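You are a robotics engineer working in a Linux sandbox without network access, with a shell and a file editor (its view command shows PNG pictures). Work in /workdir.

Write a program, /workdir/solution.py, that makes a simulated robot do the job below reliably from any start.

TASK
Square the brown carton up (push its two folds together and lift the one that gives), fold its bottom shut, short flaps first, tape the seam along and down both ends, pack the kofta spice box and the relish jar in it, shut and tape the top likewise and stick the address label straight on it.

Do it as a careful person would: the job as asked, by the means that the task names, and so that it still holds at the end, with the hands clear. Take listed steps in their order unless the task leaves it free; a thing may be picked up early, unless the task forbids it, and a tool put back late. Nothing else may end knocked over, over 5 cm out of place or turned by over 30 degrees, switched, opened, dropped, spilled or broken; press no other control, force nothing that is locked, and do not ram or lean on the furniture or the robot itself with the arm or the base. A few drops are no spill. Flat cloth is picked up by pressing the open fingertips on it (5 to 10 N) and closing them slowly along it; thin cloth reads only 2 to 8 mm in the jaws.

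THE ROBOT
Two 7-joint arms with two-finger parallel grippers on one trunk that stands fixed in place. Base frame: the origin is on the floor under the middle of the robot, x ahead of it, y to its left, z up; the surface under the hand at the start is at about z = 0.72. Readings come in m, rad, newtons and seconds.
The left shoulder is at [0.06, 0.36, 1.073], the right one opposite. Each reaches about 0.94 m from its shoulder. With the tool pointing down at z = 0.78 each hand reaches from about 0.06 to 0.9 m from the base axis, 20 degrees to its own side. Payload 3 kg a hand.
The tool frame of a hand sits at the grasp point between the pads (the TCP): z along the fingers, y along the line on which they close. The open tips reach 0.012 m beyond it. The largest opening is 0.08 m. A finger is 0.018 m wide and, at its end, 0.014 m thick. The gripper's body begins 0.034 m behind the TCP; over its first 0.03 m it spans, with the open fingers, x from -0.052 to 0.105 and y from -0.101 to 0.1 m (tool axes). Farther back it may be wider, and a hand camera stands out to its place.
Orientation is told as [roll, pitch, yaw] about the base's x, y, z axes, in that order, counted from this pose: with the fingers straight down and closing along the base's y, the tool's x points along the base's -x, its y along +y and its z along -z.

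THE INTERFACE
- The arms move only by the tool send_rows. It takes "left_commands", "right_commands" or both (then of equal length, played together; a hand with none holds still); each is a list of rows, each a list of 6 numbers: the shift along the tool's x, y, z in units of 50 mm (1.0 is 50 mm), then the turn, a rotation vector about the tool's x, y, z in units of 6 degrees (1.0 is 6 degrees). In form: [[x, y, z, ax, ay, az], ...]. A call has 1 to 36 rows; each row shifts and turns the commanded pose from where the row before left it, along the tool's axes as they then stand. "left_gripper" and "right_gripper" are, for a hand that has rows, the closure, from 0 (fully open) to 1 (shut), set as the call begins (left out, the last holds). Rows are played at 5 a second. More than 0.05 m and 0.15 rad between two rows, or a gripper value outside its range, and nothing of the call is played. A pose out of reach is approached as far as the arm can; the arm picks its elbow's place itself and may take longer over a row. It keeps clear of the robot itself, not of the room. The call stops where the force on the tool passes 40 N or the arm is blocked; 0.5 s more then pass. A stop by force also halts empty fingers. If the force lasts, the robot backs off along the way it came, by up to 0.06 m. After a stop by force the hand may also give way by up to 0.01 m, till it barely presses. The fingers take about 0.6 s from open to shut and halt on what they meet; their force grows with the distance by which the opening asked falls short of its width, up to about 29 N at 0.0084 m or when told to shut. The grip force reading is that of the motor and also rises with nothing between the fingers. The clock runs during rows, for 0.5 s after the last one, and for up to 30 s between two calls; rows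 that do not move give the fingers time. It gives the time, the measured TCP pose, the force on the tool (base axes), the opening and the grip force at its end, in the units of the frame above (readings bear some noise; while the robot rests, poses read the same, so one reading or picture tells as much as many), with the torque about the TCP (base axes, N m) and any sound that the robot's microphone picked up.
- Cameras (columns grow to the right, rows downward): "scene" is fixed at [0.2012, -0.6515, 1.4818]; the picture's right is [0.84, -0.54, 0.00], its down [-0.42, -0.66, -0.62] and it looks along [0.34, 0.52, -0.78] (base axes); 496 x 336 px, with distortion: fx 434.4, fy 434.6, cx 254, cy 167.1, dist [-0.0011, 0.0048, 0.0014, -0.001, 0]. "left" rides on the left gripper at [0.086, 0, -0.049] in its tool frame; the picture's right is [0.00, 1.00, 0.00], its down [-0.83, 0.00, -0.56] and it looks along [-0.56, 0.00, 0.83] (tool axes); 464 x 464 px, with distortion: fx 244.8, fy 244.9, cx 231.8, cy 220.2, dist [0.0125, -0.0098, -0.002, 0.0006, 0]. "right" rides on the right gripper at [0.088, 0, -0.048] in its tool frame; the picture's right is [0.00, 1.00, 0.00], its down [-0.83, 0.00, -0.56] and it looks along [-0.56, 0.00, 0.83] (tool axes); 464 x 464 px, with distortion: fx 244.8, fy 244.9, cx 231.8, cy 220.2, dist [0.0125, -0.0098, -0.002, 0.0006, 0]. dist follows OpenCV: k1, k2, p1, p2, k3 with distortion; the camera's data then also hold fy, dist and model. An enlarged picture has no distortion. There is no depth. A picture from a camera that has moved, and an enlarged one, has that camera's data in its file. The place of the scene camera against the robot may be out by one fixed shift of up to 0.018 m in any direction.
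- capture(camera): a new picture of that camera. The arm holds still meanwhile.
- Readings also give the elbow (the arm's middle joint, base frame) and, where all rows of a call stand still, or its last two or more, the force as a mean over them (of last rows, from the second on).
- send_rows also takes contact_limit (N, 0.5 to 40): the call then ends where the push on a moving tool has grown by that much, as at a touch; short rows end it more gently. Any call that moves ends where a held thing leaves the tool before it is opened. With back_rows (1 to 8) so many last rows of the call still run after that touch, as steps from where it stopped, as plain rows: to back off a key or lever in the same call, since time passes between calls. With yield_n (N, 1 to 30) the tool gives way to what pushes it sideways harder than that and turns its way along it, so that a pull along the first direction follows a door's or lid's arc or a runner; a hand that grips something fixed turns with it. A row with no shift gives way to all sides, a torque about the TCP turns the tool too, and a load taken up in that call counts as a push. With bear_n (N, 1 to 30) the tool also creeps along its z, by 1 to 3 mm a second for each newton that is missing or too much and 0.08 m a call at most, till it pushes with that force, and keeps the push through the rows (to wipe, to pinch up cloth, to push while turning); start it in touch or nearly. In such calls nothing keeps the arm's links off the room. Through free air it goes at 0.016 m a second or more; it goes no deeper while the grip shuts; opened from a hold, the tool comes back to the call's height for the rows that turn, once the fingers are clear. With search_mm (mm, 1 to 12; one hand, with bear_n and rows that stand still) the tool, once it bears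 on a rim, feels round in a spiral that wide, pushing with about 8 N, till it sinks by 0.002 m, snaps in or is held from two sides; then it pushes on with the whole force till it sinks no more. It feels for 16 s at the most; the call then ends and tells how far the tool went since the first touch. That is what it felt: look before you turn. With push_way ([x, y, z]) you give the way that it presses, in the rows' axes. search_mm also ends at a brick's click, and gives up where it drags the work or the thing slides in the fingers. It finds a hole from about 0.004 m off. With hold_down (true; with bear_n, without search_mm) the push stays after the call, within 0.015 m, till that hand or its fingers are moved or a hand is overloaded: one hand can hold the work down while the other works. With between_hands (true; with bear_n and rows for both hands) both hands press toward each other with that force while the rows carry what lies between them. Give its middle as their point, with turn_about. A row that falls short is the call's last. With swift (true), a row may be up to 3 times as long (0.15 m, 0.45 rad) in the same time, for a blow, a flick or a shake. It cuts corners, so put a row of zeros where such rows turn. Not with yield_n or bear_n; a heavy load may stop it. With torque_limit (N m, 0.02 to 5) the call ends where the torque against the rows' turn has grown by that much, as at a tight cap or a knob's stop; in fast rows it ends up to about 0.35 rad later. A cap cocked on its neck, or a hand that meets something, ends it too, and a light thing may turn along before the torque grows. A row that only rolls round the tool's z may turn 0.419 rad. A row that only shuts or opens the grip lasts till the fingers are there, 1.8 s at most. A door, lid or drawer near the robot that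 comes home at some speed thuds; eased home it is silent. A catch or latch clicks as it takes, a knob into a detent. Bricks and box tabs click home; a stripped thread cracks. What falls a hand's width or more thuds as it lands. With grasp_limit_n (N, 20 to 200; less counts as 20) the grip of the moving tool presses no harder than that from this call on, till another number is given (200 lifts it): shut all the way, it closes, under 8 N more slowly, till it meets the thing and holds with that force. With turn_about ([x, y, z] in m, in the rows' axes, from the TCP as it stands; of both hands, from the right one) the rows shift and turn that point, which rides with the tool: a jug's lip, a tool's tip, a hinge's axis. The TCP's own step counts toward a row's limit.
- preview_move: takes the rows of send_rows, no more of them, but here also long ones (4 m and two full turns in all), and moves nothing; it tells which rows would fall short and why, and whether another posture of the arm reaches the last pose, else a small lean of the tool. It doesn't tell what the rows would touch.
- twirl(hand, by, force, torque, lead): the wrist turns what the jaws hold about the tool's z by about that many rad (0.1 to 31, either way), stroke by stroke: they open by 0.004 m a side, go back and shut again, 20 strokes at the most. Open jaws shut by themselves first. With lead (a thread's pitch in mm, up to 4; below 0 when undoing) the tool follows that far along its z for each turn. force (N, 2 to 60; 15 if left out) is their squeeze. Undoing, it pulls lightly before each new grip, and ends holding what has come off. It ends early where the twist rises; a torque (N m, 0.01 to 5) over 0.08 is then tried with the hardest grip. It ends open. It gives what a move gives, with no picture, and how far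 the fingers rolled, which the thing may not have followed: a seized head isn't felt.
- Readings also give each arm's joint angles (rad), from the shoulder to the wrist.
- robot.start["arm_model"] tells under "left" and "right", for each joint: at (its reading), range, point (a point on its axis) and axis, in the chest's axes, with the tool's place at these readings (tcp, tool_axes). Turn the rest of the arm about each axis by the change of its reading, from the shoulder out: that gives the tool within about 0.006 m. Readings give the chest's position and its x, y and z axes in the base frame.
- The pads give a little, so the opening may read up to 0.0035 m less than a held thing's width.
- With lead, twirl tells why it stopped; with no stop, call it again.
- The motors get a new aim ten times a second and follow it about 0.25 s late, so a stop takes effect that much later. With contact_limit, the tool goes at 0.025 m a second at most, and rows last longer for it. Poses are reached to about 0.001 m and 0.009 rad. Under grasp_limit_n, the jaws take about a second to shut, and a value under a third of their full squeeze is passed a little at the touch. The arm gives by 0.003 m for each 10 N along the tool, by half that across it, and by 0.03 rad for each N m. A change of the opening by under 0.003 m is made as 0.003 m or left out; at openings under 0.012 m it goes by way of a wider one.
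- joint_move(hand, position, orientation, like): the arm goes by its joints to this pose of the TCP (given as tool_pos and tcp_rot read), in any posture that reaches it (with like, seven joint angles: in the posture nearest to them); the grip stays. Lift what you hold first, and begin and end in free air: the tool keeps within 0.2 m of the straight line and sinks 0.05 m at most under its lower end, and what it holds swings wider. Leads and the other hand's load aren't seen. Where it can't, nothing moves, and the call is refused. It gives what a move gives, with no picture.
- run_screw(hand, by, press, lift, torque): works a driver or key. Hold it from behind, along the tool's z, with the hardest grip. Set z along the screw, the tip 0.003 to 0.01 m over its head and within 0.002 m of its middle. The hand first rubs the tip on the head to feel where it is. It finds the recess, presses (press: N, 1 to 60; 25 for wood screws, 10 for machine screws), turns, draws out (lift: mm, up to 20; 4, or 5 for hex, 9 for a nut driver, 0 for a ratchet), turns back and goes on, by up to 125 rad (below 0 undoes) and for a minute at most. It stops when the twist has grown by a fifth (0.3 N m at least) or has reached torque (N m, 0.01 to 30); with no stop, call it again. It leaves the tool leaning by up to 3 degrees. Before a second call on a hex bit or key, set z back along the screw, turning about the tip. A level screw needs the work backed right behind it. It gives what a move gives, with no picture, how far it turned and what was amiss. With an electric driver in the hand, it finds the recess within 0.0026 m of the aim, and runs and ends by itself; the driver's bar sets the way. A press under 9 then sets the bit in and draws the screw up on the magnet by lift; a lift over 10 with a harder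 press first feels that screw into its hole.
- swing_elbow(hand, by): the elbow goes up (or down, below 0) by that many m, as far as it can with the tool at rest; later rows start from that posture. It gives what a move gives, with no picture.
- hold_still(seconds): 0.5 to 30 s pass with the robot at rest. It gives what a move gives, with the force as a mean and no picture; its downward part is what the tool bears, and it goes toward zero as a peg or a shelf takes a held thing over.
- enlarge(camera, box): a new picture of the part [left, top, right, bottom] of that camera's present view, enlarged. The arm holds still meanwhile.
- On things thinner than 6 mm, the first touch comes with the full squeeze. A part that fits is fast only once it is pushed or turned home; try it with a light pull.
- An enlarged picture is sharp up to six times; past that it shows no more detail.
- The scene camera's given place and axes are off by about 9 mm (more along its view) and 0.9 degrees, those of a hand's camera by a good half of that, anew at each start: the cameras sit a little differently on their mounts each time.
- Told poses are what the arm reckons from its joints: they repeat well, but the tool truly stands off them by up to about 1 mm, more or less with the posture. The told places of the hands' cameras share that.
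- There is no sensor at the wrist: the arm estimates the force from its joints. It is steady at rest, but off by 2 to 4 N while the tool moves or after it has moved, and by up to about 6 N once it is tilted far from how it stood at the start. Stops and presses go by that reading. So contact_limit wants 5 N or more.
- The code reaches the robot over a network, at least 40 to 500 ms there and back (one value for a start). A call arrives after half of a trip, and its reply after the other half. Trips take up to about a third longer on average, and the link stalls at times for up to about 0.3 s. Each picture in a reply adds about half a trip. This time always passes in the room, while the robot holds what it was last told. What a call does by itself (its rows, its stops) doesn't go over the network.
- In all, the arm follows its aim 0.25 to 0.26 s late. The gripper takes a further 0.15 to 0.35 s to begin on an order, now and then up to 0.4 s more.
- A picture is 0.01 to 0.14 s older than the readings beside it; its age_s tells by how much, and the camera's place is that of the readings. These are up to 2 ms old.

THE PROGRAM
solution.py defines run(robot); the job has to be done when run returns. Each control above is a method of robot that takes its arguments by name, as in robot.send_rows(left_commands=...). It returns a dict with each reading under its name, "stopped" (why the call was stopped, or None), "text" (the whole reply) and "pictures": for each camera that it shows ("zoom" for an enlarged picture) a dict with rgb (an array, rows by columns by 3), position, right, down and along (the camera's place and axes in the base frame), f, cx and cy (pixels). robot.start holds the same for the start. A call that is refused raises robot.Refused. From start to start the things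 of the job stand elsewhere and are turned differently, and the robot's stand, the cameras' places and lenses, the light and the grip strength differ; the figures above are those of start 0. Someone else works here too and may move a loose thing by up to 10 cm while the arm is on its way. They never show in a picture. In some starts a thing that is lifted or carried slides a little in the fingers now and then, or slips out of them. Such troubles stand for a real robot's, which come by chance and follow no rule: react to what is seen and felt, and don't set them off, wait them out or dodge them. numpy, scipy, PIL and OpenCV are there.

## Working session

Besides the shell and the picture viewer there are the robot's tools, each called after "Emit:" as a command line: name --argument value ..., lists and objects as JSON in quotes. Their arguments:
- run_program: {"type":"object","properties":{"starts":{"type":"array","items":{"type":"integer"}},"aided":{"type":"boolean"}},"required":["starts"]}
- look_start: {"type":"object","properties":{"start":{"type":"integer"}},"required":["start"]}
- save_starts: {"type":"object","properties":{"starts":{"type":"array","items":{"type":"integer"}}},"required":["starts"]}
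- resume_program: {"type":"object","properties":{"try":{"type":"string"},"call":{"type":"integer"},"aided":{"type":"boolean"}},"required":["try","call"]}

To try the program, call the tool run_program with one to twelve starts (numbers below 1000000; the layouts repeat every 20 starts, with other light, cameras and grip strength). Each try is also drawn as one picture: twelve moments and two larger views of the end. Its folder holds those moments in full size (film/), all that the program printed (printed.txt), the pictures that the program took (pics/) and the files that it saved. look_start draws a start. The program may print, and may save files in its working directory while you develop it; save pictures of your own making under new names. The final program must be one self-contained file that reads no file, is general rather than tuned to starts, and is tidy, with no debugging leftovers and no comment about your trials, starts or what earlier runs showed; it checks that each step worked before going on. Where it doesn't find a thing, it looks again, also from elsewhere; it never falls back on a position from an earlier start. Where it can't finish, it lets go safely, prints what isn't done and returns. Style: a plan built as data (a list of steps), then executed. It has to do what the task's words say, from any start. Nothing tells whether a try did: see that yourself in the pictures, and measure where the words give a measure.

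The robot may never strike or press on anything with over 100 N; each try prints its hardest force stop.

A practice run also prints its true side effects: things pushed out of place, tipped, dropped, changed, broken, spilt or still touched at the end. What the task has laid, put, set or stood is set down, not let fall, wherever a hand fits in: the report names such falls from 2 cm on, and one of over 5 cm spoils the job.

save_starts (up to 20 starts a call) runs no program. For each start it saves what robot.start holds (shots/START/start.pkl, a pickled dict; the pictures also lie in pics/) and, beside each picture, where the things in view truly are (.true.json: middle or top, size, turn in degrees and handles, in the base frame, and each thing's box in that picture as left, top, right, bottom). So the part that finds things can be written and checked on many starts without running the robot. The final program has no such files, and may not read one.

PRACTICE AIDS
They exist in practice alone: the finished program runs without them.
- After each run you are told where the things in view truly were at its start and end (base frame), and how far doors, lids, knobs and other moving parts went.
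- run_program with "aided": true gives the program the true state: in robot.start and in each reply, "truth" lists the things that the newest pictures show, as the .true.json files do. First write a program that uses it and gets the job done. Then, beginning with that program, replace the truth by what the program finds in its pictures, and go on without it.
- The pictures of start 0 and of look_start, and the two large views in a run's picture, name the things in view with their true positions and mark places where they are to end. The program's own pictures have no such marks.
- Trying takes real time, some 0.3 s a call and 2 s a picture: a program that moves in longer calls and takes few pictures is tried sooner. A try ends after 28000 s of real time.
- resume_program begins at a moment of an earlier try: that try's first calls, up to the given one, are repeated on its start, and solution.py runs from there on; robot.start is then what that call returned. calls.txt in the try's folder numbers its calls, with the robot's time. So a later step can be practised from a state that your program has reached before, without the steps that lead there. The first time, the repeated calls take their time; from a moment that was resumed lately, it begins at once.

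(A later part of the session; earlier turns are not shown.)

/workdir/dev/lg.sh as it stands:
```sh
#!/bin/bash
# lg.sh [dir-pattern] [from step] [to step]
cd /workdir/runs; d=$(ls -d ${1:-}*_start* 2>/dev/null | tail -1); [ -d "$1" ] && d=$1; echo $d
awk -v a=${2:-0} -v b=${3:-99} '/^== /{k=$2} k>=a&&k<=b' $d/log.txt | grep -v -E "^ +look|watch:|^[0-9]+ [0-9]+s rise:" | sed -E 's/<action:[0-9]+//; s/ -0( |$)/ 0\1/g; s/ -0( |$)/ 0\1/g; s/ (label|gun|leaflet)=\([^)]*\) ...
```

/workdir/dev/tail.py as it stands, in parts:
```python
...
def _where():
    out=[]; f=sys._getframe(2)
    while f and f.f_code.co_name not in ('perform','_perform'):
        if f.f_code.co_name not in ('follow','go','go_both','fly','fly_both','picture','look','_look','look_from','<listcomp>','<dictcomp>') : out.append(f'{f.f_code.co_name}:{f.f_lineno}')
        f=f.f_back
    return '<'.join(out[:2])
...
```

```bash
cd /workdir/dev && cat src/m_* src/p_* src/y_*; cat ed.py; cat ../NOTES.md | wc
```

```text
# ---------------------------------------------------------------- steps: flaps and tape

def fold_by_edge(job, hand, flap):
    """Takes a long flap by its edge and folds it flat; the push is mostly downward, so the carton stays put."""
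    arms, start = job.arms, min(flap.angle, 55)

    def on_edge(angle, push=0.0015):
        return flap.on_edge(angle, hand_axes(flap.out, lean=np.interp(angle, (-20, 0, 60), (33, 25, 35))), push)

    arms.fly(hand, on_edge(start, -0.008).raised(0.05), on_edge(start, -0.008), grip=1, step=0.03, rest=1)
    arms.go(hand, on_edge(start), step=0.005, rest=2)
    arms.go(hand, *map(on_edge, np.arange(start + 3, 60, 3)), step=0.005)
    arms.go(hand, *[flap.on_face(angle, radius, hand_axes(flap.out, lean=38))
                    for angle, radius in ((65, 0.062), (75, 0.05), (85, 0.045), (92, 0.042))], step=0.006, rest=2)


def fold_long_flaps(job):
    """The left hand holds the short flaps down while the right folds one long flap; then it folds the other."""
    arms, carton = job.arms, job.carton
    left, right = job.flap(LEFT_SIDE), job.flap(RIGHT_SIDE)
    holding = tip_at(carton.at(0, 0.03, job.rim - 0.008), hand_axes(carton.across, lean=12))
    arms.fly_both([holding.raised(0.14), Pose(right.hinge + right.out * 0.08 + Z * 0.17, hand_axes(right.out, lean=25))], grips=(0, 1))
    if left.angle < 25:
        arms.go("left", holding.raised(0.06), step=0.03)
        arms.go("left", holding, step=0.006, rest=2)
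        fold_by_edge(job, "right", right)
        arms.go("left", holding.raised(0.04), holding.raised(0.13), step=0.02)
        fold_by_edge(job, "left", left)
    else:
        fold_by_edge(job, "left", left)
        fold_by_edge(job, "right", right)
    arms.go_both([arms.aim[hand].moved(Z * 0.09 + flap.out * 0.02) for hand, flap in zip(HANDS, (left, right))], step=0.015)
    job.measure_standing((45, 85, 45, 85))


def hold_seam(job, along):
    """The left fingers, one on each long flap, press them flat."""
    pose = astride_seam(job.carton, job.rim, along)
    job.arms.fly("left", pose.raised(0.13), pose.raised(0.055), grip=0)
    job.arms.go("left", pose, step=0.006, rest=1)


def measure_gun_grip(job):
    """How the gun lies in the right hand, since it may have slid or turned between the fingers."""
    hand = job.arms.pose("right")

    def grip(values):
        return Pose(GUN_GRIP.p + vec(values[0], 0, values[1]), turn(Y, values[2]) @ GUN_GRIP.R)

    def faces(values):
        axes = hand.R @ grip(values).R.T
        return gun_faces(hand.p - axes @ grip(values).p, axes, ((-0.11, GUN_HANDLE[0][1]), *GUN_HANDLE[1:]))

    values, found = fit_outline([job.look("right")], Outline(faces, GUN.contrast), (0, 0, 0), (0.01, 0.01, 8), (30, 18, 10, 6, 4))
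    if found < 0.3:
        pass
    return GUN_GRIP


def tape_seam(job):
    """Runs the gun up the far end, along the seam and down the near end, cuts the tape and lays the gun back."""
    arms, carton = job.arms, job.carton
    aside = Pose(carton.at(0, 0.26, job.rim + 0.17), hand_axes(carton.across))
    wall, top = END + ROLLER_RADIUS, CARD / 2 + ROLLER_RADIUS

    def roll(*ways, **options):
        arms.go("right", *[gun_on(carton, job.rim, *way, grip) for way in ways], **options)

    arms.fly_both([astride_seam(carton, job.rim, -0.085).moved(Z * 0.17 + carton.across * 0.06), PARK["right"]], grips=(0, None))
    rest = take(job, "gun", "right", moving_grasps)
    above = gun_on(carton, job.rim, wall + 0.015, 0.04, 92)
    beside = above.moved(-carton.across * 0.16 - carton.along * 0.1)
    arms.go("right", *skimming(rest, beside), step=0.035, spin=6)
    hold_seam(job, -0.085)
    arms.go("right", beside, above, step=0.035, rest=1)
    grip = measure_gun_grip(job)

    roll((wall + 0.012, -0.06, 92), step=0.02)
    roll((wall - 0.012, -0.06, 92), step=0.004, rest=1)
    roll((wall - 0.012, -0.005, 92), step=0.005, rest=1)
    roll((wall + 0.004, 0, 92), (wall, 0.021, 90), (0.104, 0.021, 85), step=0.005)
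    roll((0.104, top - 0.002, 85), step=0.003, rest=1)
    arms.go("left", arms.aim["left"].raised(0.08))
    arms.fly("left", aside)
    roll((0.1, top - 0.004, 60), (0.09, top - 0.005, 50), step=0.005, spin=4)
    roll((0, top - 0.005, 50), (-0.085, top - 0.005, 42), step=0.008)
    hold_seam(job, 0.05)
    roll((-0.11, top - 0.004, 38), (-0.124, top - 0.003, 38), (-0.132, 0.003, 38), (-0.132, -0.008, 38), step=0.004)
    roll((0.006 - wall, -0.008, 38), step=0.003, rest=1)
    roll((0.006 - wall, -0.058, 38), step=0.005, rest=1)
    arms.heard = ""
    roll((0.005 - wall, -0.058, 48), (0.001 - wall, -0.058, 57), spin=3, rest=2)
    roll((-wall - 0.02, -0.058, 50), step=0.015)
    if "snap" not in arms.heard:
        roll((-wall - 0.02, 0.05, 50), step=0.015)
    beside = arms.aim["right"].moved(-carton.across * 0.15)
    arms.go_both((arms.aim["left"].raised(0.12), beside), step=0.03)
    measure_gun_grip(job)
    arms.go("right", *skimming(beside, rest), step=0.035, spin=6)
    set_down(job, rest)
    job.note("gun", job.places["gun"])
    views = job.watch(carton.at(z=job.rim), (carton.yaw + 28, carton.yaw - 140))
    job.measure_standing(SHUT, views=views)
    require(tape_shows(views, job.carton, job.rim), "the tape doesn't lie as it should")
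    job.seen_done.add(job.rim)


def splay_long_flaps(job):
    """Bends the long flaps outward, to make way for the hand that packs."""
    arms = job.arms
    flaps = job.flap(LEFT_SIDE), job.flap(RIGHT_SIDE)

    def inside(angle, gap=0.0):
        return [flap.on_face(angle, 0.062, hand_axes(flap.out, lean=15), -1, gap) for flap in flaps]

    start = max(flap.angle for flap in flaps)
    arms.fly_both([pose.raised(0.06) for pose in inside(start, 0.012)], grips=(1, 1), rest=2)
    arms.go_both(inside(start, 0.012), step=0.03)
    arms.go_both(*map(inside, np.linspace(start, -100, 11)), step=0.008, rest=1)
    arms.go_both(*map(inside, (-80, -60, -40)), step=0.025)
    job.inside = interior(job.measure_standing((-50, 0, -50, 0)), job.carton)


def fold_short_flap(job, hand, which):
    """One hand folds a short top flap in, past level, so that it springs back no farther than half way."""
    arms, flap = job.arms, job.flap(which)
    camera_way, start = job.carton.across * (1 if hand == "left" else -1), flap.angle

    def folding(angle, push=0.0015):
        R = turn(np.cross(Z, camera_way), -8) @ hand_axes(camera_way, flap.out, np.clip(90 - angle, 0, 25))
        return flap.on_edge(angle, R, push) if angle < 66 else flap.on_face(angle, np.interp(angle, (105, 120), (0.062, 0.052)), R)

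    arms.fly_both([folding(start, -0.008).raised(0.07) if each == hand else PARK[each] for each in HANDS], grips=(1, 1))
    arms.go(hand, folding(start, -0.008), step=0.03, rest=1)
    arms.go(hand, folding(start), step=0.005, rest=2)
    arms.go(hand, *map(folding, np.linspace(start, 120, 40)), step=0.006, rest=2)
    arms.go(hand, *map(folding, (100, 80)), folding(50, -0.01), folding(50, -0.01).raised(0.08), step=0.02)
    job.measure_standing(np.where(np.arange(4) == which, 62, job.flaps))


def raise_long_flaps(job):
    """Both hands stand the splayed long flaps up again."""
    arms = job.arms
    flaps = job.flap(LEFT_SIDE), job.flap(RIGHT_SIDE)

    def outside(angle, gap=0.0):
        return [flap.beside_edge(angle, gap) for flap in flaps]

    start = min(flap.angle for flap in flaps)
    arms.fly_both([pose.raised(0.1) for pose in outside(start, 0.016)], outside(start, 0.016), grips=(1, 1))
    arms.go_both(*map(outside, np.linspace(start, 5, 12)), step=0.007, rest=2)
    arms.go_both(outside(-20), outside(-40), step=0.02)
    job.measure_standing((-16, 62, -16, 62))

# ---------------------------------------------------------------- steps: packing and labelling

def now_inside(job, name):
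    """Whether something new shows in the carton; it then counts as packed."""
    inside = interior(job.measure_standing(), job.carton)
    if changed_area(job.inside, inside) > 0.0005:
        job.inside = inside
        job.seen_done.add(name)
    return name in job.seen_done


def pack(job, name, side):
    """The right hand stands the thing on the carton's floor, against the long wall on that side."""
    arms = job.arms
    arrange(job, name)
    arms.fly("left", ASIDE)
    take(job, name, "right", packing_grasps)
    out = job.carton.across * side
    half = JAR_RADIUS if name == "jar" else BOX_SIZE[0] / 2
    pose = packing_grasp(name, job.carton.shifted(0, side * (WIDTH / 2 - half - 0.002)), out, FLOOR)
    inward = pose.moved(-out * 0.009)
    arms.rise("right", height=pose.p[2] + 0.195, step=0.035)
    arms.fly("right", inward.raised(0.195), step=0.035, rest=1)
    job.look("right")
    arms.go("right", inward.raised(0.075), pose.raised(0.05), step=0.02)
    set_down(job, pose)
    arms.go("right", pose.raised(0.05), inward.raised(0.1), step=0.02)
    require(now_inside(job, name), f"the {name} is not in the carton")


def stick_label(job):
    """The left hand peels the label off and lays its free end on the lid; the right presses and wipes it on."""
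    arms, carton = job.arms, job.carton
    label = job.places["label"]
    arms.fly_both([tip_at(label.at(-0.1, 0, 0.98), pitched(label.along, 55)), PARK["right"]], grips=(0.55, 1), rest=1)
    label = job.seek("label", [job.look("left")], near=label)
    pinch = tip_at(label.at(0.017 - LABEL_LENGTH / 2, 0, LABEL_Z), pitched(label.along, 40))
    arms.fly("left", pinch.moved(Z * 0.1 - label.along * 0.04), pinch.moved(-label.along * 0.04))
    arms.go("left", pinch, step=0.015, rest=1)
    arms.go("left", grip=1, rest=4)
    arms.go("left", *[pinch.moved(Z * up - label.along * back) for back, up in ((0.005, 0.01), (0.015, 0.03), (0.03, 0.06), (0.05, 0.12))],
            step=0.008, rest=1)
    job.look("left")

    def holding(along, up, pitch):
        return tip_at(carton.at(along, LABEL_ACROSS, job.rim + CARD / 2 + up), pitched(carton.along, pitch))

    def pinning(up):
        return touching(carton.at(0.022, LABEL_ACROSS - 0.004, job.rim + CARD / 2 + up), Z,
                        hand_axes(heading(carton.yaw + 112), lean=-38))

    def wiping(along, up):
        return touching(carton.at(along, LABEL_ACROSS, job.rim + CARD / 2 + up), Z, hand_axes(-carton.along, lean=-25))

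    arms.rise("left", height=1.0)
    arms.fly("left", holding(-0.035, 0.17, 30), holding(-0.035, 0.1, 30), step=0.03, rest=2)
    job.look("left")
    arms.go("left", *[holding(*way) for way in ((-0.035, 0.06, 30), (-0.045, 0.045, 33), (-0.051, 0.03, 36), (-0.054, 0.018, 39))],
            step=0.006, spin=3, rest=1)
    beside = pinning(0.012).moved(-carton.across * 0.12)
    arms.fly("right", beside.raised(0.12), beside, pinning(0.012))
    arms.go("right", pinning(-0.003), step=0.004, rest=1)
    arms.go("left", grip=0.9, rest=3)
    arms.go("left", holding(-0.07, 0.026, 39), holding(-0.1, 0.04, 39), step=0.006)
    arms.go("left", holding(-0.1, 0.1, 45).moved(carton.across * 0.1))
    arms.fly("left", PARK["left"])
    arms.go("right", pinning(0.06))
    for grip in (1, 0.52):
        arms.fly("right", wiping(0.034, 0.06), wiping(0.034, 0.01), grip=grip, rest=2)
        arms.go("right", wiping(0.034, -0.002), step=0.004, rest=1)
        arms.go("right", wiping(-0.074, -0.002), step=0.012, rest=1)
        arms.go("right", wiping(-0.074, 0.06))
    views = job.measure_standing(SHUT)
    on_lid = LABEL._replace(faces=lambda values: label_faces(values, job.rim + CARD / 2))
    values, found = fit_outline(views, on_lid, job.carton.shifted(-0.014, LABEL_ACROSS), (0.02, 0.02, 10))
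    require(found > 0.4 and abs(values[2] - job.carton.yaw) < 6, "the label doesn't lie straight on the lid")
    job.seen_done.add("label")

# ---------------------------------------------------------------- the plan

class Step(NamedTuple):
    name: str
    action: Callable
    done: Callable          # tells from the latest pictures whether the step has worked
    back: int = 0           # how many earlier steps are checked again before another try
    tries: int = 3


def seen(what):
    return lambda job: what in job.seen_done


def folded(flaps, least=-90, most=135):
    return lambda job: all(least < job.flaps[which] < most for which in flaps)


LONG, SHORT = (RIGHT_SIDE, LEFT_SIDE), (FAR_END, NEAR_END)

PLAN = [
    Step("look over the table", survey, seen("survey")),
    Step("make room", clear_room, room_is_clear, tries=6),
    Step("lay the flat carton clear", slide_flat, lambda job: job.shear > 6 or job.carton.distance(job.spots["square"]) < 0.008, 1, 5),
    Step("square the carton up", square_up, lambda job: job.shear > 60, 2, 4),
    Step("stand it bottom up", stand_up, lambda job: job.rim, 1),
    Step("fold the bottom's short flaps", fold_short_flaps_together, folded(SHORT, 50)),
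    Step("turn it for taping", turn_to_work, at_work_place),
    Step("fold the bottom's long flaps", fold_long_flaps, folded(LONG, 25), 1),
    Step("tape the bottom", tape_seam, seen(RIM_INVERTED), tries=4),
    Step("turn it upright", turn_over, lambda job: job.rim == RIM_UPRIGHT),
    Step("spread the top open", splay_long_flaps, folded(LONG, most=-42)),
    Step("pack the spice box", partial(pack, name="box", side=1), seen("box"), tries=5),
    Step("pack the relish jar", partial(pack, name="jar", side=-1), seen("jar"), tries=5),
    Step("fold the top's far short flap", partial(fold_short_flap, hand="right", which=FAR_END), folded([FAR_END], 50)),
    Step("fold the top's near short flap", partial(fold_short_flap, hand="left", which=NEAR_END), folded([NEAR_END], 50)),
    Step("raise the top's long flaps", raise_long_flaps, folded(LONG, -25)),
    Step("fold the top's long flaps", fold_long_flaps, folded(LONG, 25), 1),
    Step("tape the top", tape_seam, seen(RIM_UPRIGHT), tries=4),
    Step("stick the label on", stick_label, seen("label"), tries=2),
]


def let_go(job):
    """Sets down what is still held and takes the hands up."""
    arms = job.arms
    if job.held:
        name, hand, rest = job.held
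        with suppress(Trouble):
            if arms.width(hand) > 0.0012:
                if arms.aim[hand].p[2] > rest.p[2] + 0.05:
                    arms.rise(hand, height=0.98)
                    arms.fly(hand, rest.at_height(0.98), step=0.035, spin=6)
                set_down(job, rest)
        job.held = None
        arms.go(hand, grip=1 - OPENING[name] / 0.08, rest=4)
    for hand in HANDS:
        with suppress(Trouble):
            arms.rise(hand)


def take_stock(job):
    """Looks where the carton is now, and whatever else has been in the hands."""
    if "survey" in job.seen_done:
        job.find_carton()
        for name in set(job.places) - set(job.shapes) - job.seen_done:
            if job.inside is None or name == "gun" or not now_inside(job, name):
                job.seek(name)


def perform(job, step):
    try:
        job.untwist()
        step.action(job)
    except Trouble as trouble:
        print(f"Trouble on trying to {step.name}: {trouble}")
        let_go(job)
        take_stock(job)


def run(robot):
    job, number, tried = Job(robot), 0, Counter()
    try:
        while number < len(PLAN):
            step = PLAN[number]
            if step.done(job):
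                number += 1
                continue
            tried[number] += 1
            require(tried[number] <= step.tries, "it doesn't work")
            perform(job, step)
            if not step.done(job):
                number -= step.back
        print("The carton is packed, taped and labelled.")
    except Trouble as trouble:
        let_go(job)
        print(f"Stopped, as {trouble}. Not done:", "; ".join(step.name for step in PLAN[number:]))
def rep(f,a,b,n=1):
    p='/workdir/dev/src/'+f; s=open(p).read(); assert s.count(a)>=1,(f,a); open(p,'w').write(s.replace(a,b) if n==0 else s.replace(a,b,n))
def fn(f,name,new):
    """replace top-level function/class or method `name` by text `new`"""
    import re
    p='/workdir/dev/src/'+f; s=open(p).read(); m=re.search(r'^( *)(def|class) '+name+r'\b',s,re.M); ind=m.group(1)
    e=re.compile(r'\n\n+(?= {0,%d}\S)'%len(ind)).search(s,m.end()); end=e.start() if e else len(s.rstrip('\n'))
    if not new.strip(): s=s[:m.start()]+s[e.end():] if e else s[:m.start()].rstrip('\n')+'\n'
    else: s=s[:m.start()]+new.strip('\n')+s[end:]
    open(p,'w').write(s)
     37    1087    6316
```

```bash
cd /workdir/dev; sed -i "s/('follow','go','go_both'/('order','follow','go','go_both'/" tail.py; python sm.py 080 -v; ls ../runs | tail -8; ls ../runs/080_start31 | head -80
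```

```text
080_start22 last 18 | c 448 -100 772 y29 t90 w88 t 90 90 90 90
    3:w79 b 0 0 0 0 t 0 0 0 0 / 4:w72 b 0 0 0 0 t 0 0 1 0 / 5:w88 b 60 62 0 -1 t 0 0 0 -0 / 7:w88 b 88 89 43 53 t 0 0 1 2 / 8:w87 t 0 0 1 1 / 10:w88 t 0 0 -50 -51 / 13:w88 t 0 62 -50 -51 / 14:w87 t 61 62 -50 -50 / 15:w88 t 61 62 -16 -16 / 16:w88 t 88 88 39 48 / 17:w88 t 90 90 90 90
     8 rouble("the tape doesn't lie as it should") 45
     8/181 order:713 STOP the held thing left the tool; the commanded p
     8 rouble('stopped in row 7 (right hand): the held thing left the tool; the commanded pose is now the
     12/293 order:713 STOP the held thing left the tool; the commanded p
     12 rouble('stopped in row 4 (right hand): the held thing left the tool; the commanded pose is now the
     18/431 order:713 reach
     18 rouble('left hand out of reach, approached as far as the arm can: row 1 (row 1: the arm would meet
     18/432 order:713 reach
     18/434 order:713 reach
     18/436 order:713 reach
     limits  forces 2R27@order:713
080_start23 last 18 | c 313 -194 772 y31 t90 w88 t 90 90 90 90
    3:w79 b 0 0 0 0 t 0 0 0 0 / 4:w72 b 0 0 0 -4 t 0 0 1 -0 / 5:w87 b 59 60 -1 -6 t 0 0 0 0 / 7:w88 b 88 89 43 52 t 0 0 1 2 / 8:w87 t 0 0 1 1 / 10:w87 t 0 0 -51 -52 / 13:w87 t 0 63 -51 -52 / 14:w87 t 66 62 -50 -52 / 15:w88 t 66 62 -17 -18 / 16:w88 t 88 88 39 48 / 17:w88 t 90 90 90 90
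     11 rouble('the box is not where it was') 1093
     18 rouble("the carton doesn't stand as expected") 45
     limits  forces 18R26@order:713
080_start28 last 17 | c 258 -200 772 y29 t90 w88 t 90 90 90 90
    3:w79 b 0 0 0 0 t 0 0 0 0 / 4:w77 b 0 0 0 -10 t 0 0 1 0 / 5:w87 b 58 61 0 -12 t 0 0 1 0 / 7:w88 b 88 89 42 52 t 0 0 1 2 / 8:w87 t 0 0 1 1 / 10:w88 t 0 0 -51 -51 / 13:w88 t 0 62 -51 -51 / 14:w88 t 65 62 -51 -51 / 15:w88 t 65 62 -16 -16 / 16:w88 t 88 88 39 49 / 17:w88 t 90 90 90 90
     2/25 order:713 *gun 486 -530 749 y3 t0
     8 rouble('the gun is not where it was') 1093
     15/248 order:713 reach
     15 rouble('left hand out of reach, approached as far as the arm can: row 12 (row 12: the arm would me
     17/308 order:713 STOP the force on the tool passed its limit at 52 
     17 rouble('stopped in row 13 (right hand): the force on the tool passed its limit at 52 N (the readin
     17 rouble("the tape doesn't lie as it should") 45
     17 rouble("the tape doesn't lie as it should") 45
     17/450 order:713 STOP the force on the tool passed its limit at 44 
     17 rouble('stopped in row 11 (right hand): the force on the tool passed its limit at 44 N (the readin
     limits  forces 17R36@order:713
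080_start31 last 8 | c 267 -277 846 y-165 t90 w87 t 0 2 -1 2
    3:w79 b 0 0 0 0 t 0 0 0 0 / 4:w71 b 0 0 0 0 t 0 0 1 0 / 5:w89 b 61 62 0 0 t 0 0 1 0 / 7:w88 b 88 89 44 53 t 0 0 2 2 / 8:w87 t 0 2 -1 2
     4/80 order:713 reach
     4 rouble('left hand out of reach, approached as far as the arm can: row 11 (row 11: the arm would me
     8/173 order:713 STOP the force on the tool passed its limit at 56 
     8 rouble('stopped in row 12 (right hand): the force on the tool passed its limit at 56 N (the readin
     8/187 order:713 reach
     8 rouble('left hand out of reach, approached as far as the arm can: row 14 (row 14: the arm would me
     8/188 order:713 reach
     limits  forces 2R29@order:713
076_start21
077_start21
078_start21
079_start3
080_start22
080_start23
080_start28
080_start31
calls.txt
film
film.png
log.txt
pics
printed.txt
solution.py
state0.pkl
state1.pkl
state2.pkl
state3.pkl
state4.pkl
state4_84.pkl
state5.pkl
state6.pkl
state7.pkl
state8.pkl
state8_186.pkl
truth0.pkl
truth1.pkl
truth2.pkl
truth3.pkl
truth4.pkl
truth5.pkl
truth6.pkl
truth7.pkl
truth8.pkl
v002l.pkl
v003r.pkl
v005r.pkl
v007r.pkl
v009r.pkl
v012l.pkl
v014l.pkl
v016l.pkl
v021l.pkl
v023l.pkl
v033l.pkl
v037l.pkl
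v039l.pkl
v049l.pkl
v054r.pkl
v060r.pkl
v064l.pkl
v065r.pkl
v077l.pkl
v078r.pkl
v082l.pkl
v083r.pkl
v095l.pkl
v096r.pkl
v106l.pkl
v107r.pkl
v121l.pkl
v122r.pkl
v139l.pkl
v140r.pkl
v146r.pkl
v148r.pkl
v152r.pkl
v159r.pkl
v182l.pkl
v183r.pkl
v185r.pkl
```

```bash
cd /workdir/dev && W=260 ./lg.sh 080_start31 3 9
```

```text
080_start31
== 3 square the carton up (call 61)
62 114s order:713<rise:769 |R 355 -156 1029 F 0 0 -1 w79.9 e-7 | = 
63 121s order:713<square_up:1347 |L 443 43 774 F 0 0 3 w56.2 e8 |R 349 -352 779 F 2 1 -2 w55.9 e-40 j4:0.18 tw2.0 | = 
   fit square_up:1348 [   0.4142   -0.0827 -103.6333    1.8768] 0.53
66 124s order:713<square_up:1350 |L 444 43 734 F 0 0 3 w56.2 e8 |R 349 -351 738 F 1 0 0 w55.9 e-48 j4:0.25 tw2.2 | = 
67 126s order:713<square_up:1352 |L 442 35 733 F 7 31 5 w56.2 e8 |R 350 -343 740 F -4 -30 -1 w55.9 e-47 j4:0.26 tw2.2 | c 416 -82 722 y-104 t0 w2 b 0 0 0 0 t 0 0 0 0 
68 134s order:713<square_up:1353 |L 436 -3 744 F 4 24 16 w56.2 e10 |R 366 -282 883 F -1 -14 8 w56.2 e-38 j4:0.12 tw1.3 | c 403 -145 722 y-104 t0 w81 b 0 0 0 0 t 0 0 0 0 
69 136s order:713<square_up:1354 |R 367 -280 883 F -3 -16 18 w55.9 e-38 j4:0.13 tw1.3 | c 403 -145 722 y-104 t0 w82 b 0 0 0 0 t 0 0 0 0 
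70 138s order:713<square_up:1356 |L 436 14 737 F 1 0 2 w56.2 e8 | c 403 -145 722 y-104 t0 w84 b 0 0 0 0 t 0 0 0 0 
71 140s order:713<square_up:1357 |L 449 62 1037 F 0 0 1 w56.2 e-4 | = 
72 144s order:713<square_up:1358 |R 397 -158 842 F 0 -7 21 w55.9 e-40 tw1.7 | c 403 -145 722 y-103 t0 w135 b 0 0 0 0 t 0 0 0 0 
73 147s order:713<square_up:1359 |R 369 -267 885 F 2 2 4 w56.2 e-38 j4:0.14 tw1.3 | c 402 -149 722 y-103 t0 w89 b 0 0 0 0 t 0 0 0 0 
74 148s order:713<square_up:1360 |R 364 -286 964 F 2 0 0 w55.9 e-42 j4:0.15 tw1.0 | c 402 -149 722 y-103 t0 w79 b 0 0 0 0 t 0 0 0 0 
75 149s order:713<rise:769 |R 364 -286 1009 F 3 0 -2 w55.9 e-43 j4:0.21 tw0.9 | = 
   cpu 1s  carton=(0.402,-0.148,-103)[-1,-1,0] jar=(0.397,0.152,0)[2,-2] box=(0.340,0.299,0)[-1,0,0] sh 79 fl 0 0 0 0 | c 402 -149 722 y-103 t0 w79 b 0 0 0 0 t 0 0 0 0
== 4 stand it bottom up (call 79)
80 156s order:713<stand_up:1369 |L 258 -102 1044 F 0 0 1 w40.0 e-14 tw1.1 |R 420 -454 1091 F 2 2 -1 w79.9 e-29 | = left hand out of reach, approached as far as the arm can: row 11 (row 11: the arm would meet the other arm; short by 0.006 m and 0.052 rad)
!! TROUBLE Trouble('left hand out of reach, approached as far as the arm can: row 11 (row 11: the arm would meet the other arm; short by 0.006 m and 0.052 rad)') 744
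   cpu 1s  carton=(0.402,-0.148,-103)[-1,-1,0] jar=(0.397,0.152,0)[2,-2] box=(0.340,0.299,0)[-1,0,0] sh 79 fl 0 0 0 0 | c 402 -149 722 y-103 t0 w79 b 0 0 0 0 t 0 0 0 0
== 4 stand it bottom up (call 84)
85 165s order:713<stand_up:1369 |L 246 -144 873 F -1 0 2 w40.0 e-28 tw2.0 |R 450 -521 1080 F 1 0 -1 w79.9 e-22 tw0.7 | = 
86 166s order:713<stand_up:1370 |L 285 -153 873 F -1 -1 2 w40.0 e-29 tw2.0 | = 
87 168s order:713<stand_up:1371 |L 285 -153 889 F 0 0 3 w13.7 e-28 tw2.0 | c 403 -148 722 y-104 t0 w78 b 0 0 0 -13 t 0 0 0 0 
88 173s order:713<stand_up:1375 |L 373 -173 1023 F 0 -1 0 w3.3 e-12 tw2.5 | c 244 -94 897 y-103 t87 w71 b 0 0 0 -2 t 0 0 1 0 
89 175s order:713<stand_up:1376 |L 516 -181 1002 F 1 1 0 w3.3 e-27 tw2.4 | c 373 -131 877 y-90 t87 w71 b 0 0 0 -3 t 0 0 1 0 
90 176s order:713<set_down:1246 |L 516 -181 983 F 0 0 2 w3.3 e-26 tw2.5 | c 373 -131 857 y-90 t87 w71 b 0 0 0 -3 t 0 0 1 0 
91 178s order:713<set_down:1248 |L 516 -181 965 F 1 0 2 w3.3 e-26 tw2.5 | c 371 -131 846 y-90 t90 w71 b 0 0 0 0 t 0 0 1 0  STOP stopped in row 1 (left hand): the force on the tool changed by as much as was asked; the c
92 180s order:713<set_down:1249 |L 516 -181 965 F 2 -1 3 w32.2 e-26 tw2.5 | c 370 -131 846 y-90 t90 w71 b 0 0 0 0 t 0 0 1 0 
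93 181s order:713<rise:769 |L 516 -181 1016 F 1 -1 0 w32.2 e-26 tw2.4 | = 
   cpu 4s  carton=(0.443,-0.154,-90)[-2,1,-0] jar=(0.397,0.152,0)[2,-2] box=(0.340,0.299,0)[-1,0,0] sh 72 fl -1 -1 2 2 | c 370 -131 846 y-90 t90 w71 b 0 0 0 0 t 0 0 1 0
== 5 fold the bottom's short flaps (call 97)
98 191s order:713<untwist:1054 |L 397 250 1078 F 0 -2 3 w79.5 e46 tw2.3 |R 450 -521 1080 F 2 0 1 w79.9 e-22 tw0.7 | = 
99 196s order:713<take_posture:777 |L 400 250 1080 F 1 0 1 w79.5 e-0 | =  TEXT time: 196.0 / left_tool_pos: [0.3997, 0.2504, 1.0798] / left_tcp_rot: [-0.002, -0.004, -0.787] / left_wrist_force: [1.0, -0.1, 0.8] / left_torque: [0.1, 0.06, -0.05] / left_width: 0
100 199s order:713<fold_short_flaps_together:1392 |L 445 5 951 F -1 -1 4 w0.0 e-4 |R 440 -313 952 F 1 -2 1 w0.0 e-4 | = 
101 206s order:713<fold_short_flaps_together:1394 |L 444 -67 894 F 1 -2 8 w0.0 e-8 |R 440 -242 894 F 1 3 4 w0.0 e-1 | c 367 -154 846 y-90 t90 w89 b 117 119 0 0 t 0 0 2 0 
102 207s order:713<fold_short_flaps_together:1395 |L 444 -61 938 F -1 -1 3 w0.0 e-6 |R 441 -246 939 F -1 0 -1 w0.0 e-4 | c 367 -154 846 y-89 t90 w89 b 61 62 0 0 t 0 0 1 0 
103 209s order:713<fold_short_flaps_together:1396 |L 444 -12 989 F -2 -1 4 w0.0 e-2 |R 440 -296 989 F 1 0 0 w0.0 e-7 | = 
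104 210s order:713<rise:769 |L 445 -12 1016 F -2 -2 2 w0.0 e-1 |R 440 -296 1016 F -1 -2 -2 w0.0 e-8 | = 
   cpu 4s  carton=(0.444,-0.153,-89)[-1,1,-0] jar=(0.397,0.152,0)[2,-2] box=(0.340,0.299,0)[-1,0,0] sh 89 fl -1 64 1 66 | c 367 -154 846 y-89 t90 w89 b 61 62 0 0 t 0 0 1 0
== 6 turn it for taping (call 108)
109 221s order:713<untwist:1054 |L 400 250 1080 F 0 -1 1 w79.9 e2 |R 451 -521 1079 F 1 1 -1 w79.9 e-25 tw0.8 | = 
110 223s order:713<take_posture:777 |R 450 -520 1080 F 1 1 -1 w79.9 e-0 | =  TEXT time: 222.8 / left_tool_pos: [0.3996, 0.2501, 1.0797] / left_tcp_rot: [0.0, 0.0, -0.785] / left_wrist_force: [0.3, 0.4, 1.5] / left_torque: [0.1, 0.1, -0.11] / left_width: 0.0799
111 227s order:713<turn_to_work:1406 |L 366 -154 1030 F 0 2 2 w31.4 e4 |R 450 -520 1080 F 1 0 1 w79.9 e-0 | = 
112 228s order:713<turn_to_work:1407 |L 366 -154 960 F 0 1 1 w31.4 e6 | = 
113 230s order:713<turn_to_work:1408 |L 367 -154 960 F 1 0 1 w3.3 e6 | c 367 -154 846 y-89 t90 w88 b 61 62 0 0 t 0 0 1 0 
114 232s order:713<turn_to_work:1411 |L 366 -154 991 F 0 0 0 w3.3 e5 | c 366 -155 878 y-89 t91 w87 b 61 62 -2 0 t 0 0 1 0 
115 236s order:713<turn_to_work:1412 |L 412 -107 990 F 2 0 -1 w3.3 e5 | c 410 -106 877 y-150 t92 w87 b 61 62 -2 0 t 0 0 1 0 
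116 236s order:713<set_down:1246 |L 412 -107 981 F 0 0 1 w3.3 e6 | c 411 -107 867 y-150 t92 w87 b 61 62 -2 0 t 0 0 1 0 
117 238s order:713<set_down:1248 |L 411 -107 960 F 0 -1 4 w3.3 e6 | c 412 -108 846 y-149 t90 w87 b 61 62 -1 0 t 0 0 1 0 
118 240s order:713<set_down:1249 |L 411 -107 959 F 1 0 2 w32.2 e6 | c 412 -108 846 y-150 t90 w87 b 61 62 -1 0 t 0 0 1 0 
119 241s order:713<rise:769 |L 411 -107 1016 F 1 -1 1 w32.2 e4 | = 
   cpu 4s  carton=(0.448,-0.176,31)[1,0,1] jar=(0.397,0.152,0)[2,-2] box=(0.340,0.299,0)[-1,0,0] sh 87 fl 0 60 -2 62 | c 412 -108 846 y-150 t90 w87 b 61 62 -1 0 t 0 0 1 0
== 7 fold the bottom's long flaps (call 123)
124 252s order:713<fold_long_flaps:1461 |L 432 -148 1039 F 1 -1 1 w79.9 e6 |R 528 -310 1065 F -1 1 0 w0.0 e0 | = 
125 253s order:713<fold_long_flaps:1463 |L 431 -147 959 F 0 0 2 w79.9 e7 | = 
126 257s order:713<fold_long_flaps:1464 |L 431 -148 901 F 0 -1 7 w79.9 e9 | c 417 -106 846 y-150 t90 w87 b 96 99 -1 -1 t 0 0 0 1 
127 260s order:713<fold_by_edge:1449 |R 491 -250 990 F 2 0 0 w0.0 e-0 | c 417 -106 846 y-150 t90 w87 b 97 99 -1 -1 t 0 0 0 1 
128 261s order:713<fold_by_edge:1450 |R 490 -247 985 F 1 -1 9 w0.0 e-0 | c 417 -106 846 y-150 t90 w87 b 96 99 -1 0 t 0 0 0 1 
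129 266s order:713<fold_by_edge:1451 |R 458 -194 947 F 2 -1 6 w0.0 e-1 | c 417 -106 846 y-150 t90 w87 b 96 99 -1 60 t 0 0 0 0 
130 268s order:713<fold_by_edge:1452 |R 464 -205 914 F -2 4 9 w0.0 e-1 | c 419 -109 846 y-150 t90 w87 b 96 99 -1 90 t 0 0 -2 3 
131 270s order:713<fold_long_flaps:1466 |L 431 -147 1030 F 1 -1 0 w79.9 e5 | c 420 -111 846 y-150 t90 w87 b 90 90 -1 90 t 0 0 -2 4 
132 273s order:713<fold_by_edge:1449 |L 401 -99 990 F 0 0 2 w0.0 e1 | c 420 -111 846 y-150 t90 w87 b 90 90 -1 90 t 0 0 -1 4 
133 275s order:713<fold_by_edge:1450 |L 404 -103 981 F 0 1 2 w0.0 e2 | = 
134 280s order:713<fold_by_edge:1451 |L 437 -159 947 F -2 1 9 w0.0 e6 | c 420 -111 846 y-150 t90 w87 b 90 90 56 90 t 0 0 0 5 
135 282s order:713<fold_by_edge:1452 |L 431 -147 914 F 2 -4 10 w0.0 e4 | c 419 -109 846 y-150 t90 w87 b 90 90 88 90 t 0 0 2 3 
136 284s order:713<fold_long_flaps:1471 |L 420 -128 1001 F -1 0 1 w0.0 e6 |R 475 -223 1001 F -1 1 0 w0.0 e-0 | c 418 -109 846 y-150 t90 w88 b 88 89 44 53 t 0 0 2 2 
137 285s order:713<rise:769 |L 420 -128 1016 F 1 -1 2 w0.0 e5 tw0.7 |R 475 -223 1016 F 0 0 -2 w0.0 e-0 | = 
   cpu 4s  carton=(0.454,-0.176,30)[1,1,0] jar=(0.397,0.152,0)[2,-2] box=(0.340,0.299,0)[-1,0,0] sh 87 fl 55 88 47 74 | c 418 -109 846 y-150 t90 w88 b 88 89 44 53 t 0 0 2 2
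== 8 tape the bottom (call 141)
142 295s order:713<untwist:1054 |L 400 250 1080 F 1 0 0 w79.9 e-9 |R 450 -520 1080 F 3 1 1 w79.9 e-1 | = 
143 296s order:713<take_posture:777 |L 400 250 1080 F 1 0 1 w79.9 e-0 | =  TEXT time: 296.4 / left_tool_pos: [0.3995, 0.2499, 1.0798] / left_tcp_rot: [0.005, 0.0, -0.785] / left_wrist_force: [1.3, 0.1, 1.2] / left_torque: [-0.01, 0.11, -0.08] / left_width: 0.0
144 300s order:713<tape_seam:1508 |L 350 -167 1075 F 0 1 2 w79.9 e8 |R 450 -520 1080 F 0 0 -1 w79.9 e-1 | = 
145 304s order:713<take:1225 |R 434 -503 886 F 3 0 1 w55.9 e-0 | = 
   fit confirm:1089<take:1227 [ 0.4516 -0.4722 31.0672] 0.67
147 305s order:713<take:1229 |R 433 -504 805 F 3 1 3 w55.9 e1 | = 
   fit confirm:1089<take:1227 [ 0.4503 -0.4716 31.5904] 0.33
149 309s order:713<take:1229 |R 432 -504 745 F 1 2 0 w55.9 e1 | = 
150 311s order:713<take:1232 |R 432 -504 746 F 1 2 0 w21.8 e1 | =  inhand -32 18 -4 t0
   gun in hand -32.4 18.0 -3.6 yaw 32.0 tilt 0
   fit measure_gun_grip:1493<measure_gun_grip:1902 [ 0.0164 -0.0019  1.4577] 0.45
153 314s order:713<take:1237 |R 431 -504 776 F 2 0 -4 w21.8 e1 | = 
154 319s order:713<tape_seam:1512 |R 601 -271 936 F -1 -1 -3 w21.8 e6 | = 
155 322s order:713<hold_seam:1478 |L 380 -219 960 F 0 -1 0 w79.9 e17 j7:0.29 | = 
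156 325s order:713<hold_seam:1479 |L 381 -221 912 F 2 1 14 w78.8 e18 j7:0.26 | c 418 -109 846 y-150 t90 w88 b 90 90 88 87 t 0 0 2 2 
157 328s order:713<tape_seam:1514 |R 606 -80 1107 F -2 1 -6 w21.8 e8 | c 418 -109 846 y-150 t90 w88 b 90 90 89 88 t 0 0 2 2 
   gun in hand -34.1 17.0 -4.3 yaw -143.0 tilt 90
   fit measure_gun_grip:1493<measure_gun_grip:1902 [-0.0037  0.0008 -0.0334] 0.19
160 330s order:713<roll:1506 |R 604 -83 1007 F 0 -1 -5 w21.8 e9 | = 
161 333s order:713<roll:1506 |R 584 -94 1007 F 5 2 -4 w22.6 e8 | = 
162 336s order:713<roll:1506 |R 584 -95 1062 F 0 3 -6 w22.6 e8 | c 418 -109 847 y-150 t90 w87 b 90 90 89 88 t 0 0 2 2 heard: rip
163 340s order:713<roll:1506 |R 557 -111 1092 F 0 0 -4 w21.8 e6 | c 418 -109 846 y-150 t90 w87 b 90 90 89 88 t 0 0 2 2 
164 342s order:713<roll:1506 |R 557 -110 1089 F 0 0 14 w21.8 e6 | c 418 -109 846 y-150 t90 w87 t 0 0 2 2 heard: rip
165 343s order:713<tape_seam:1522 |L 380 -219 984 F 1 1 0 w79.9 e17 j7:0.29 | c 418 -108 846 y-150 t90 w87 t 0 0 2 1 
166 346s order:713<tape_seam:1523 |L 323 49 1068 F 2 -1 0 w79.9 e-14 | =  inhand -35 17 -4 t90
167 352s order:713<roll:1506 |R 456 -171 1059 F 0 1 -3 w21.8 e3 | c 390 -125 846 y-149 t90 w87 t 0 0 2 1 
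168 358s order:713<roll:1506 |R 288 -270 1047 F 3 3 -1 w21.8 e0 | c 246 -215 846 y-147 t89 w87 t 0 3 1 1 
169 363s order:713<hold_seam:1478 |L 497 -152 959 F 0 0 0 w79.9 e16 | c 246 -217 846 y-148 t89 w87 t 0 3 1 1 
170 365s order:713<hold_seam:1479 |L 497 -151 905 F 1 2 2 w79.9 e17 | = 
171 370s order:713<roll:1506 |R 239 -298 1022 F 3 1 2 w26.3 e1 j4:0.25 | c 243 -229 847 y-152 t87 w87 t 0 4 0 1  inhand -31 24 -3 t90
172 372s order:713<roll:1506 |R 249 -291 1021 F 2 -1 -1 w25.9 e1 j4:0.26 | c 248 -229 847 y-152 t88 w87 t 0 3 0 1 
173 375s order:713<roll:1506 |R 251 -291 986 F 2 0 5 w28.5 e1 j4:0.26 | c 255 -237 846 y-151 t90 w87 t 0 2 -2 2  STOP stopped in row 12 (right hand): the force on the tool passed its limit at 56 N (the readin inhand -33 28 -2 t88
!! TROUBLE Trouble('stopped in row 12 (right hand): the force on the tool passed its limit at 56 N (the readings are from after the stop); the commanded pose is now the measured one') 744
174 379s order:713<let_go:1726 |R 432 -503 977 F 2 1 -4 w21.8 e-0 | c 267 -277 846 y-165 t90 w87 t 0 2 -1 2 heard: snap inhand -41 17 0 t6
175 381s order:713<set_down:1246 |R 429 -505 763 F 1 0 -2 w21.8 e-0 | = 
176 383s order:713<set_down:1248 |R 429 -505 746 F 2 0 1 w21.8 e-0 | =  STOP stopped in row 1 (right hand): the force on the tool changed by as much as was asked; the  inhand -41 18 -4 t0
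177 385s order:713<set_down:1249 |R 429 -505 746 F 2 0 0 w55.9 e-0 | = 
178 387s order:713<let_go:1729 |R 429 -505 746 F 2 0 0 w55.9 e-0 | = 
179 388s order:713<rise:769 |L 497 -150 1032 F 0 -1 0 w79.9 e15 | = 
180 390s order:713<rise:769 |R 430 -504 1030 F 2 2 0 w55.9 e0 | = 
184 407s order:713<seek:1080 |L 400 250 1082 F 1 0 0 w79.9 e-2 |R 427 -299 1095 F 1 1 -1 w79.9 e-9 | = 
   cpu 10s  carton=(0.284,-0.351,15)[0,1,0] jar=(0.397,0.152,0)[2,-2] box=(0.340,0.299,0)[-1,0,0] sh 87 fl 86 81 74 42 | c 267 -277 846 y-165 t90 w87 t 0 2 -1 2
== 8 tape the bottom (call 186)
187 412s order:713<tape_seam:1508 |L 222 -218 1078 F 1 0 1 w79.9 e12 tw0.9 |R 449 -492 1082 F 2 1 0 w79.9 e-0 | = left hand out of reach, approached as far as the arm can: row 14 (row 14: the arm would meet the other arm; short by 0.028 m and 0.052 rad)
!! TROUBLE Trouble('left hand out of reach, approached as far as the arm can: row 14 (row 14: the arm would meet the other arm; short by 0.028 m and 0.052 rad)') 744
   cpu 0s  carton=(0.284,-0.351,15)[0,1,0] jar=(0.397,0.152,0)[2,-2] box=(0.340,0.299,0)[-1,0,0] sh 87 fl 86 81 74 42 | c 267 -277 846 y-165 t90 w87 t 0 2 -1 2
```

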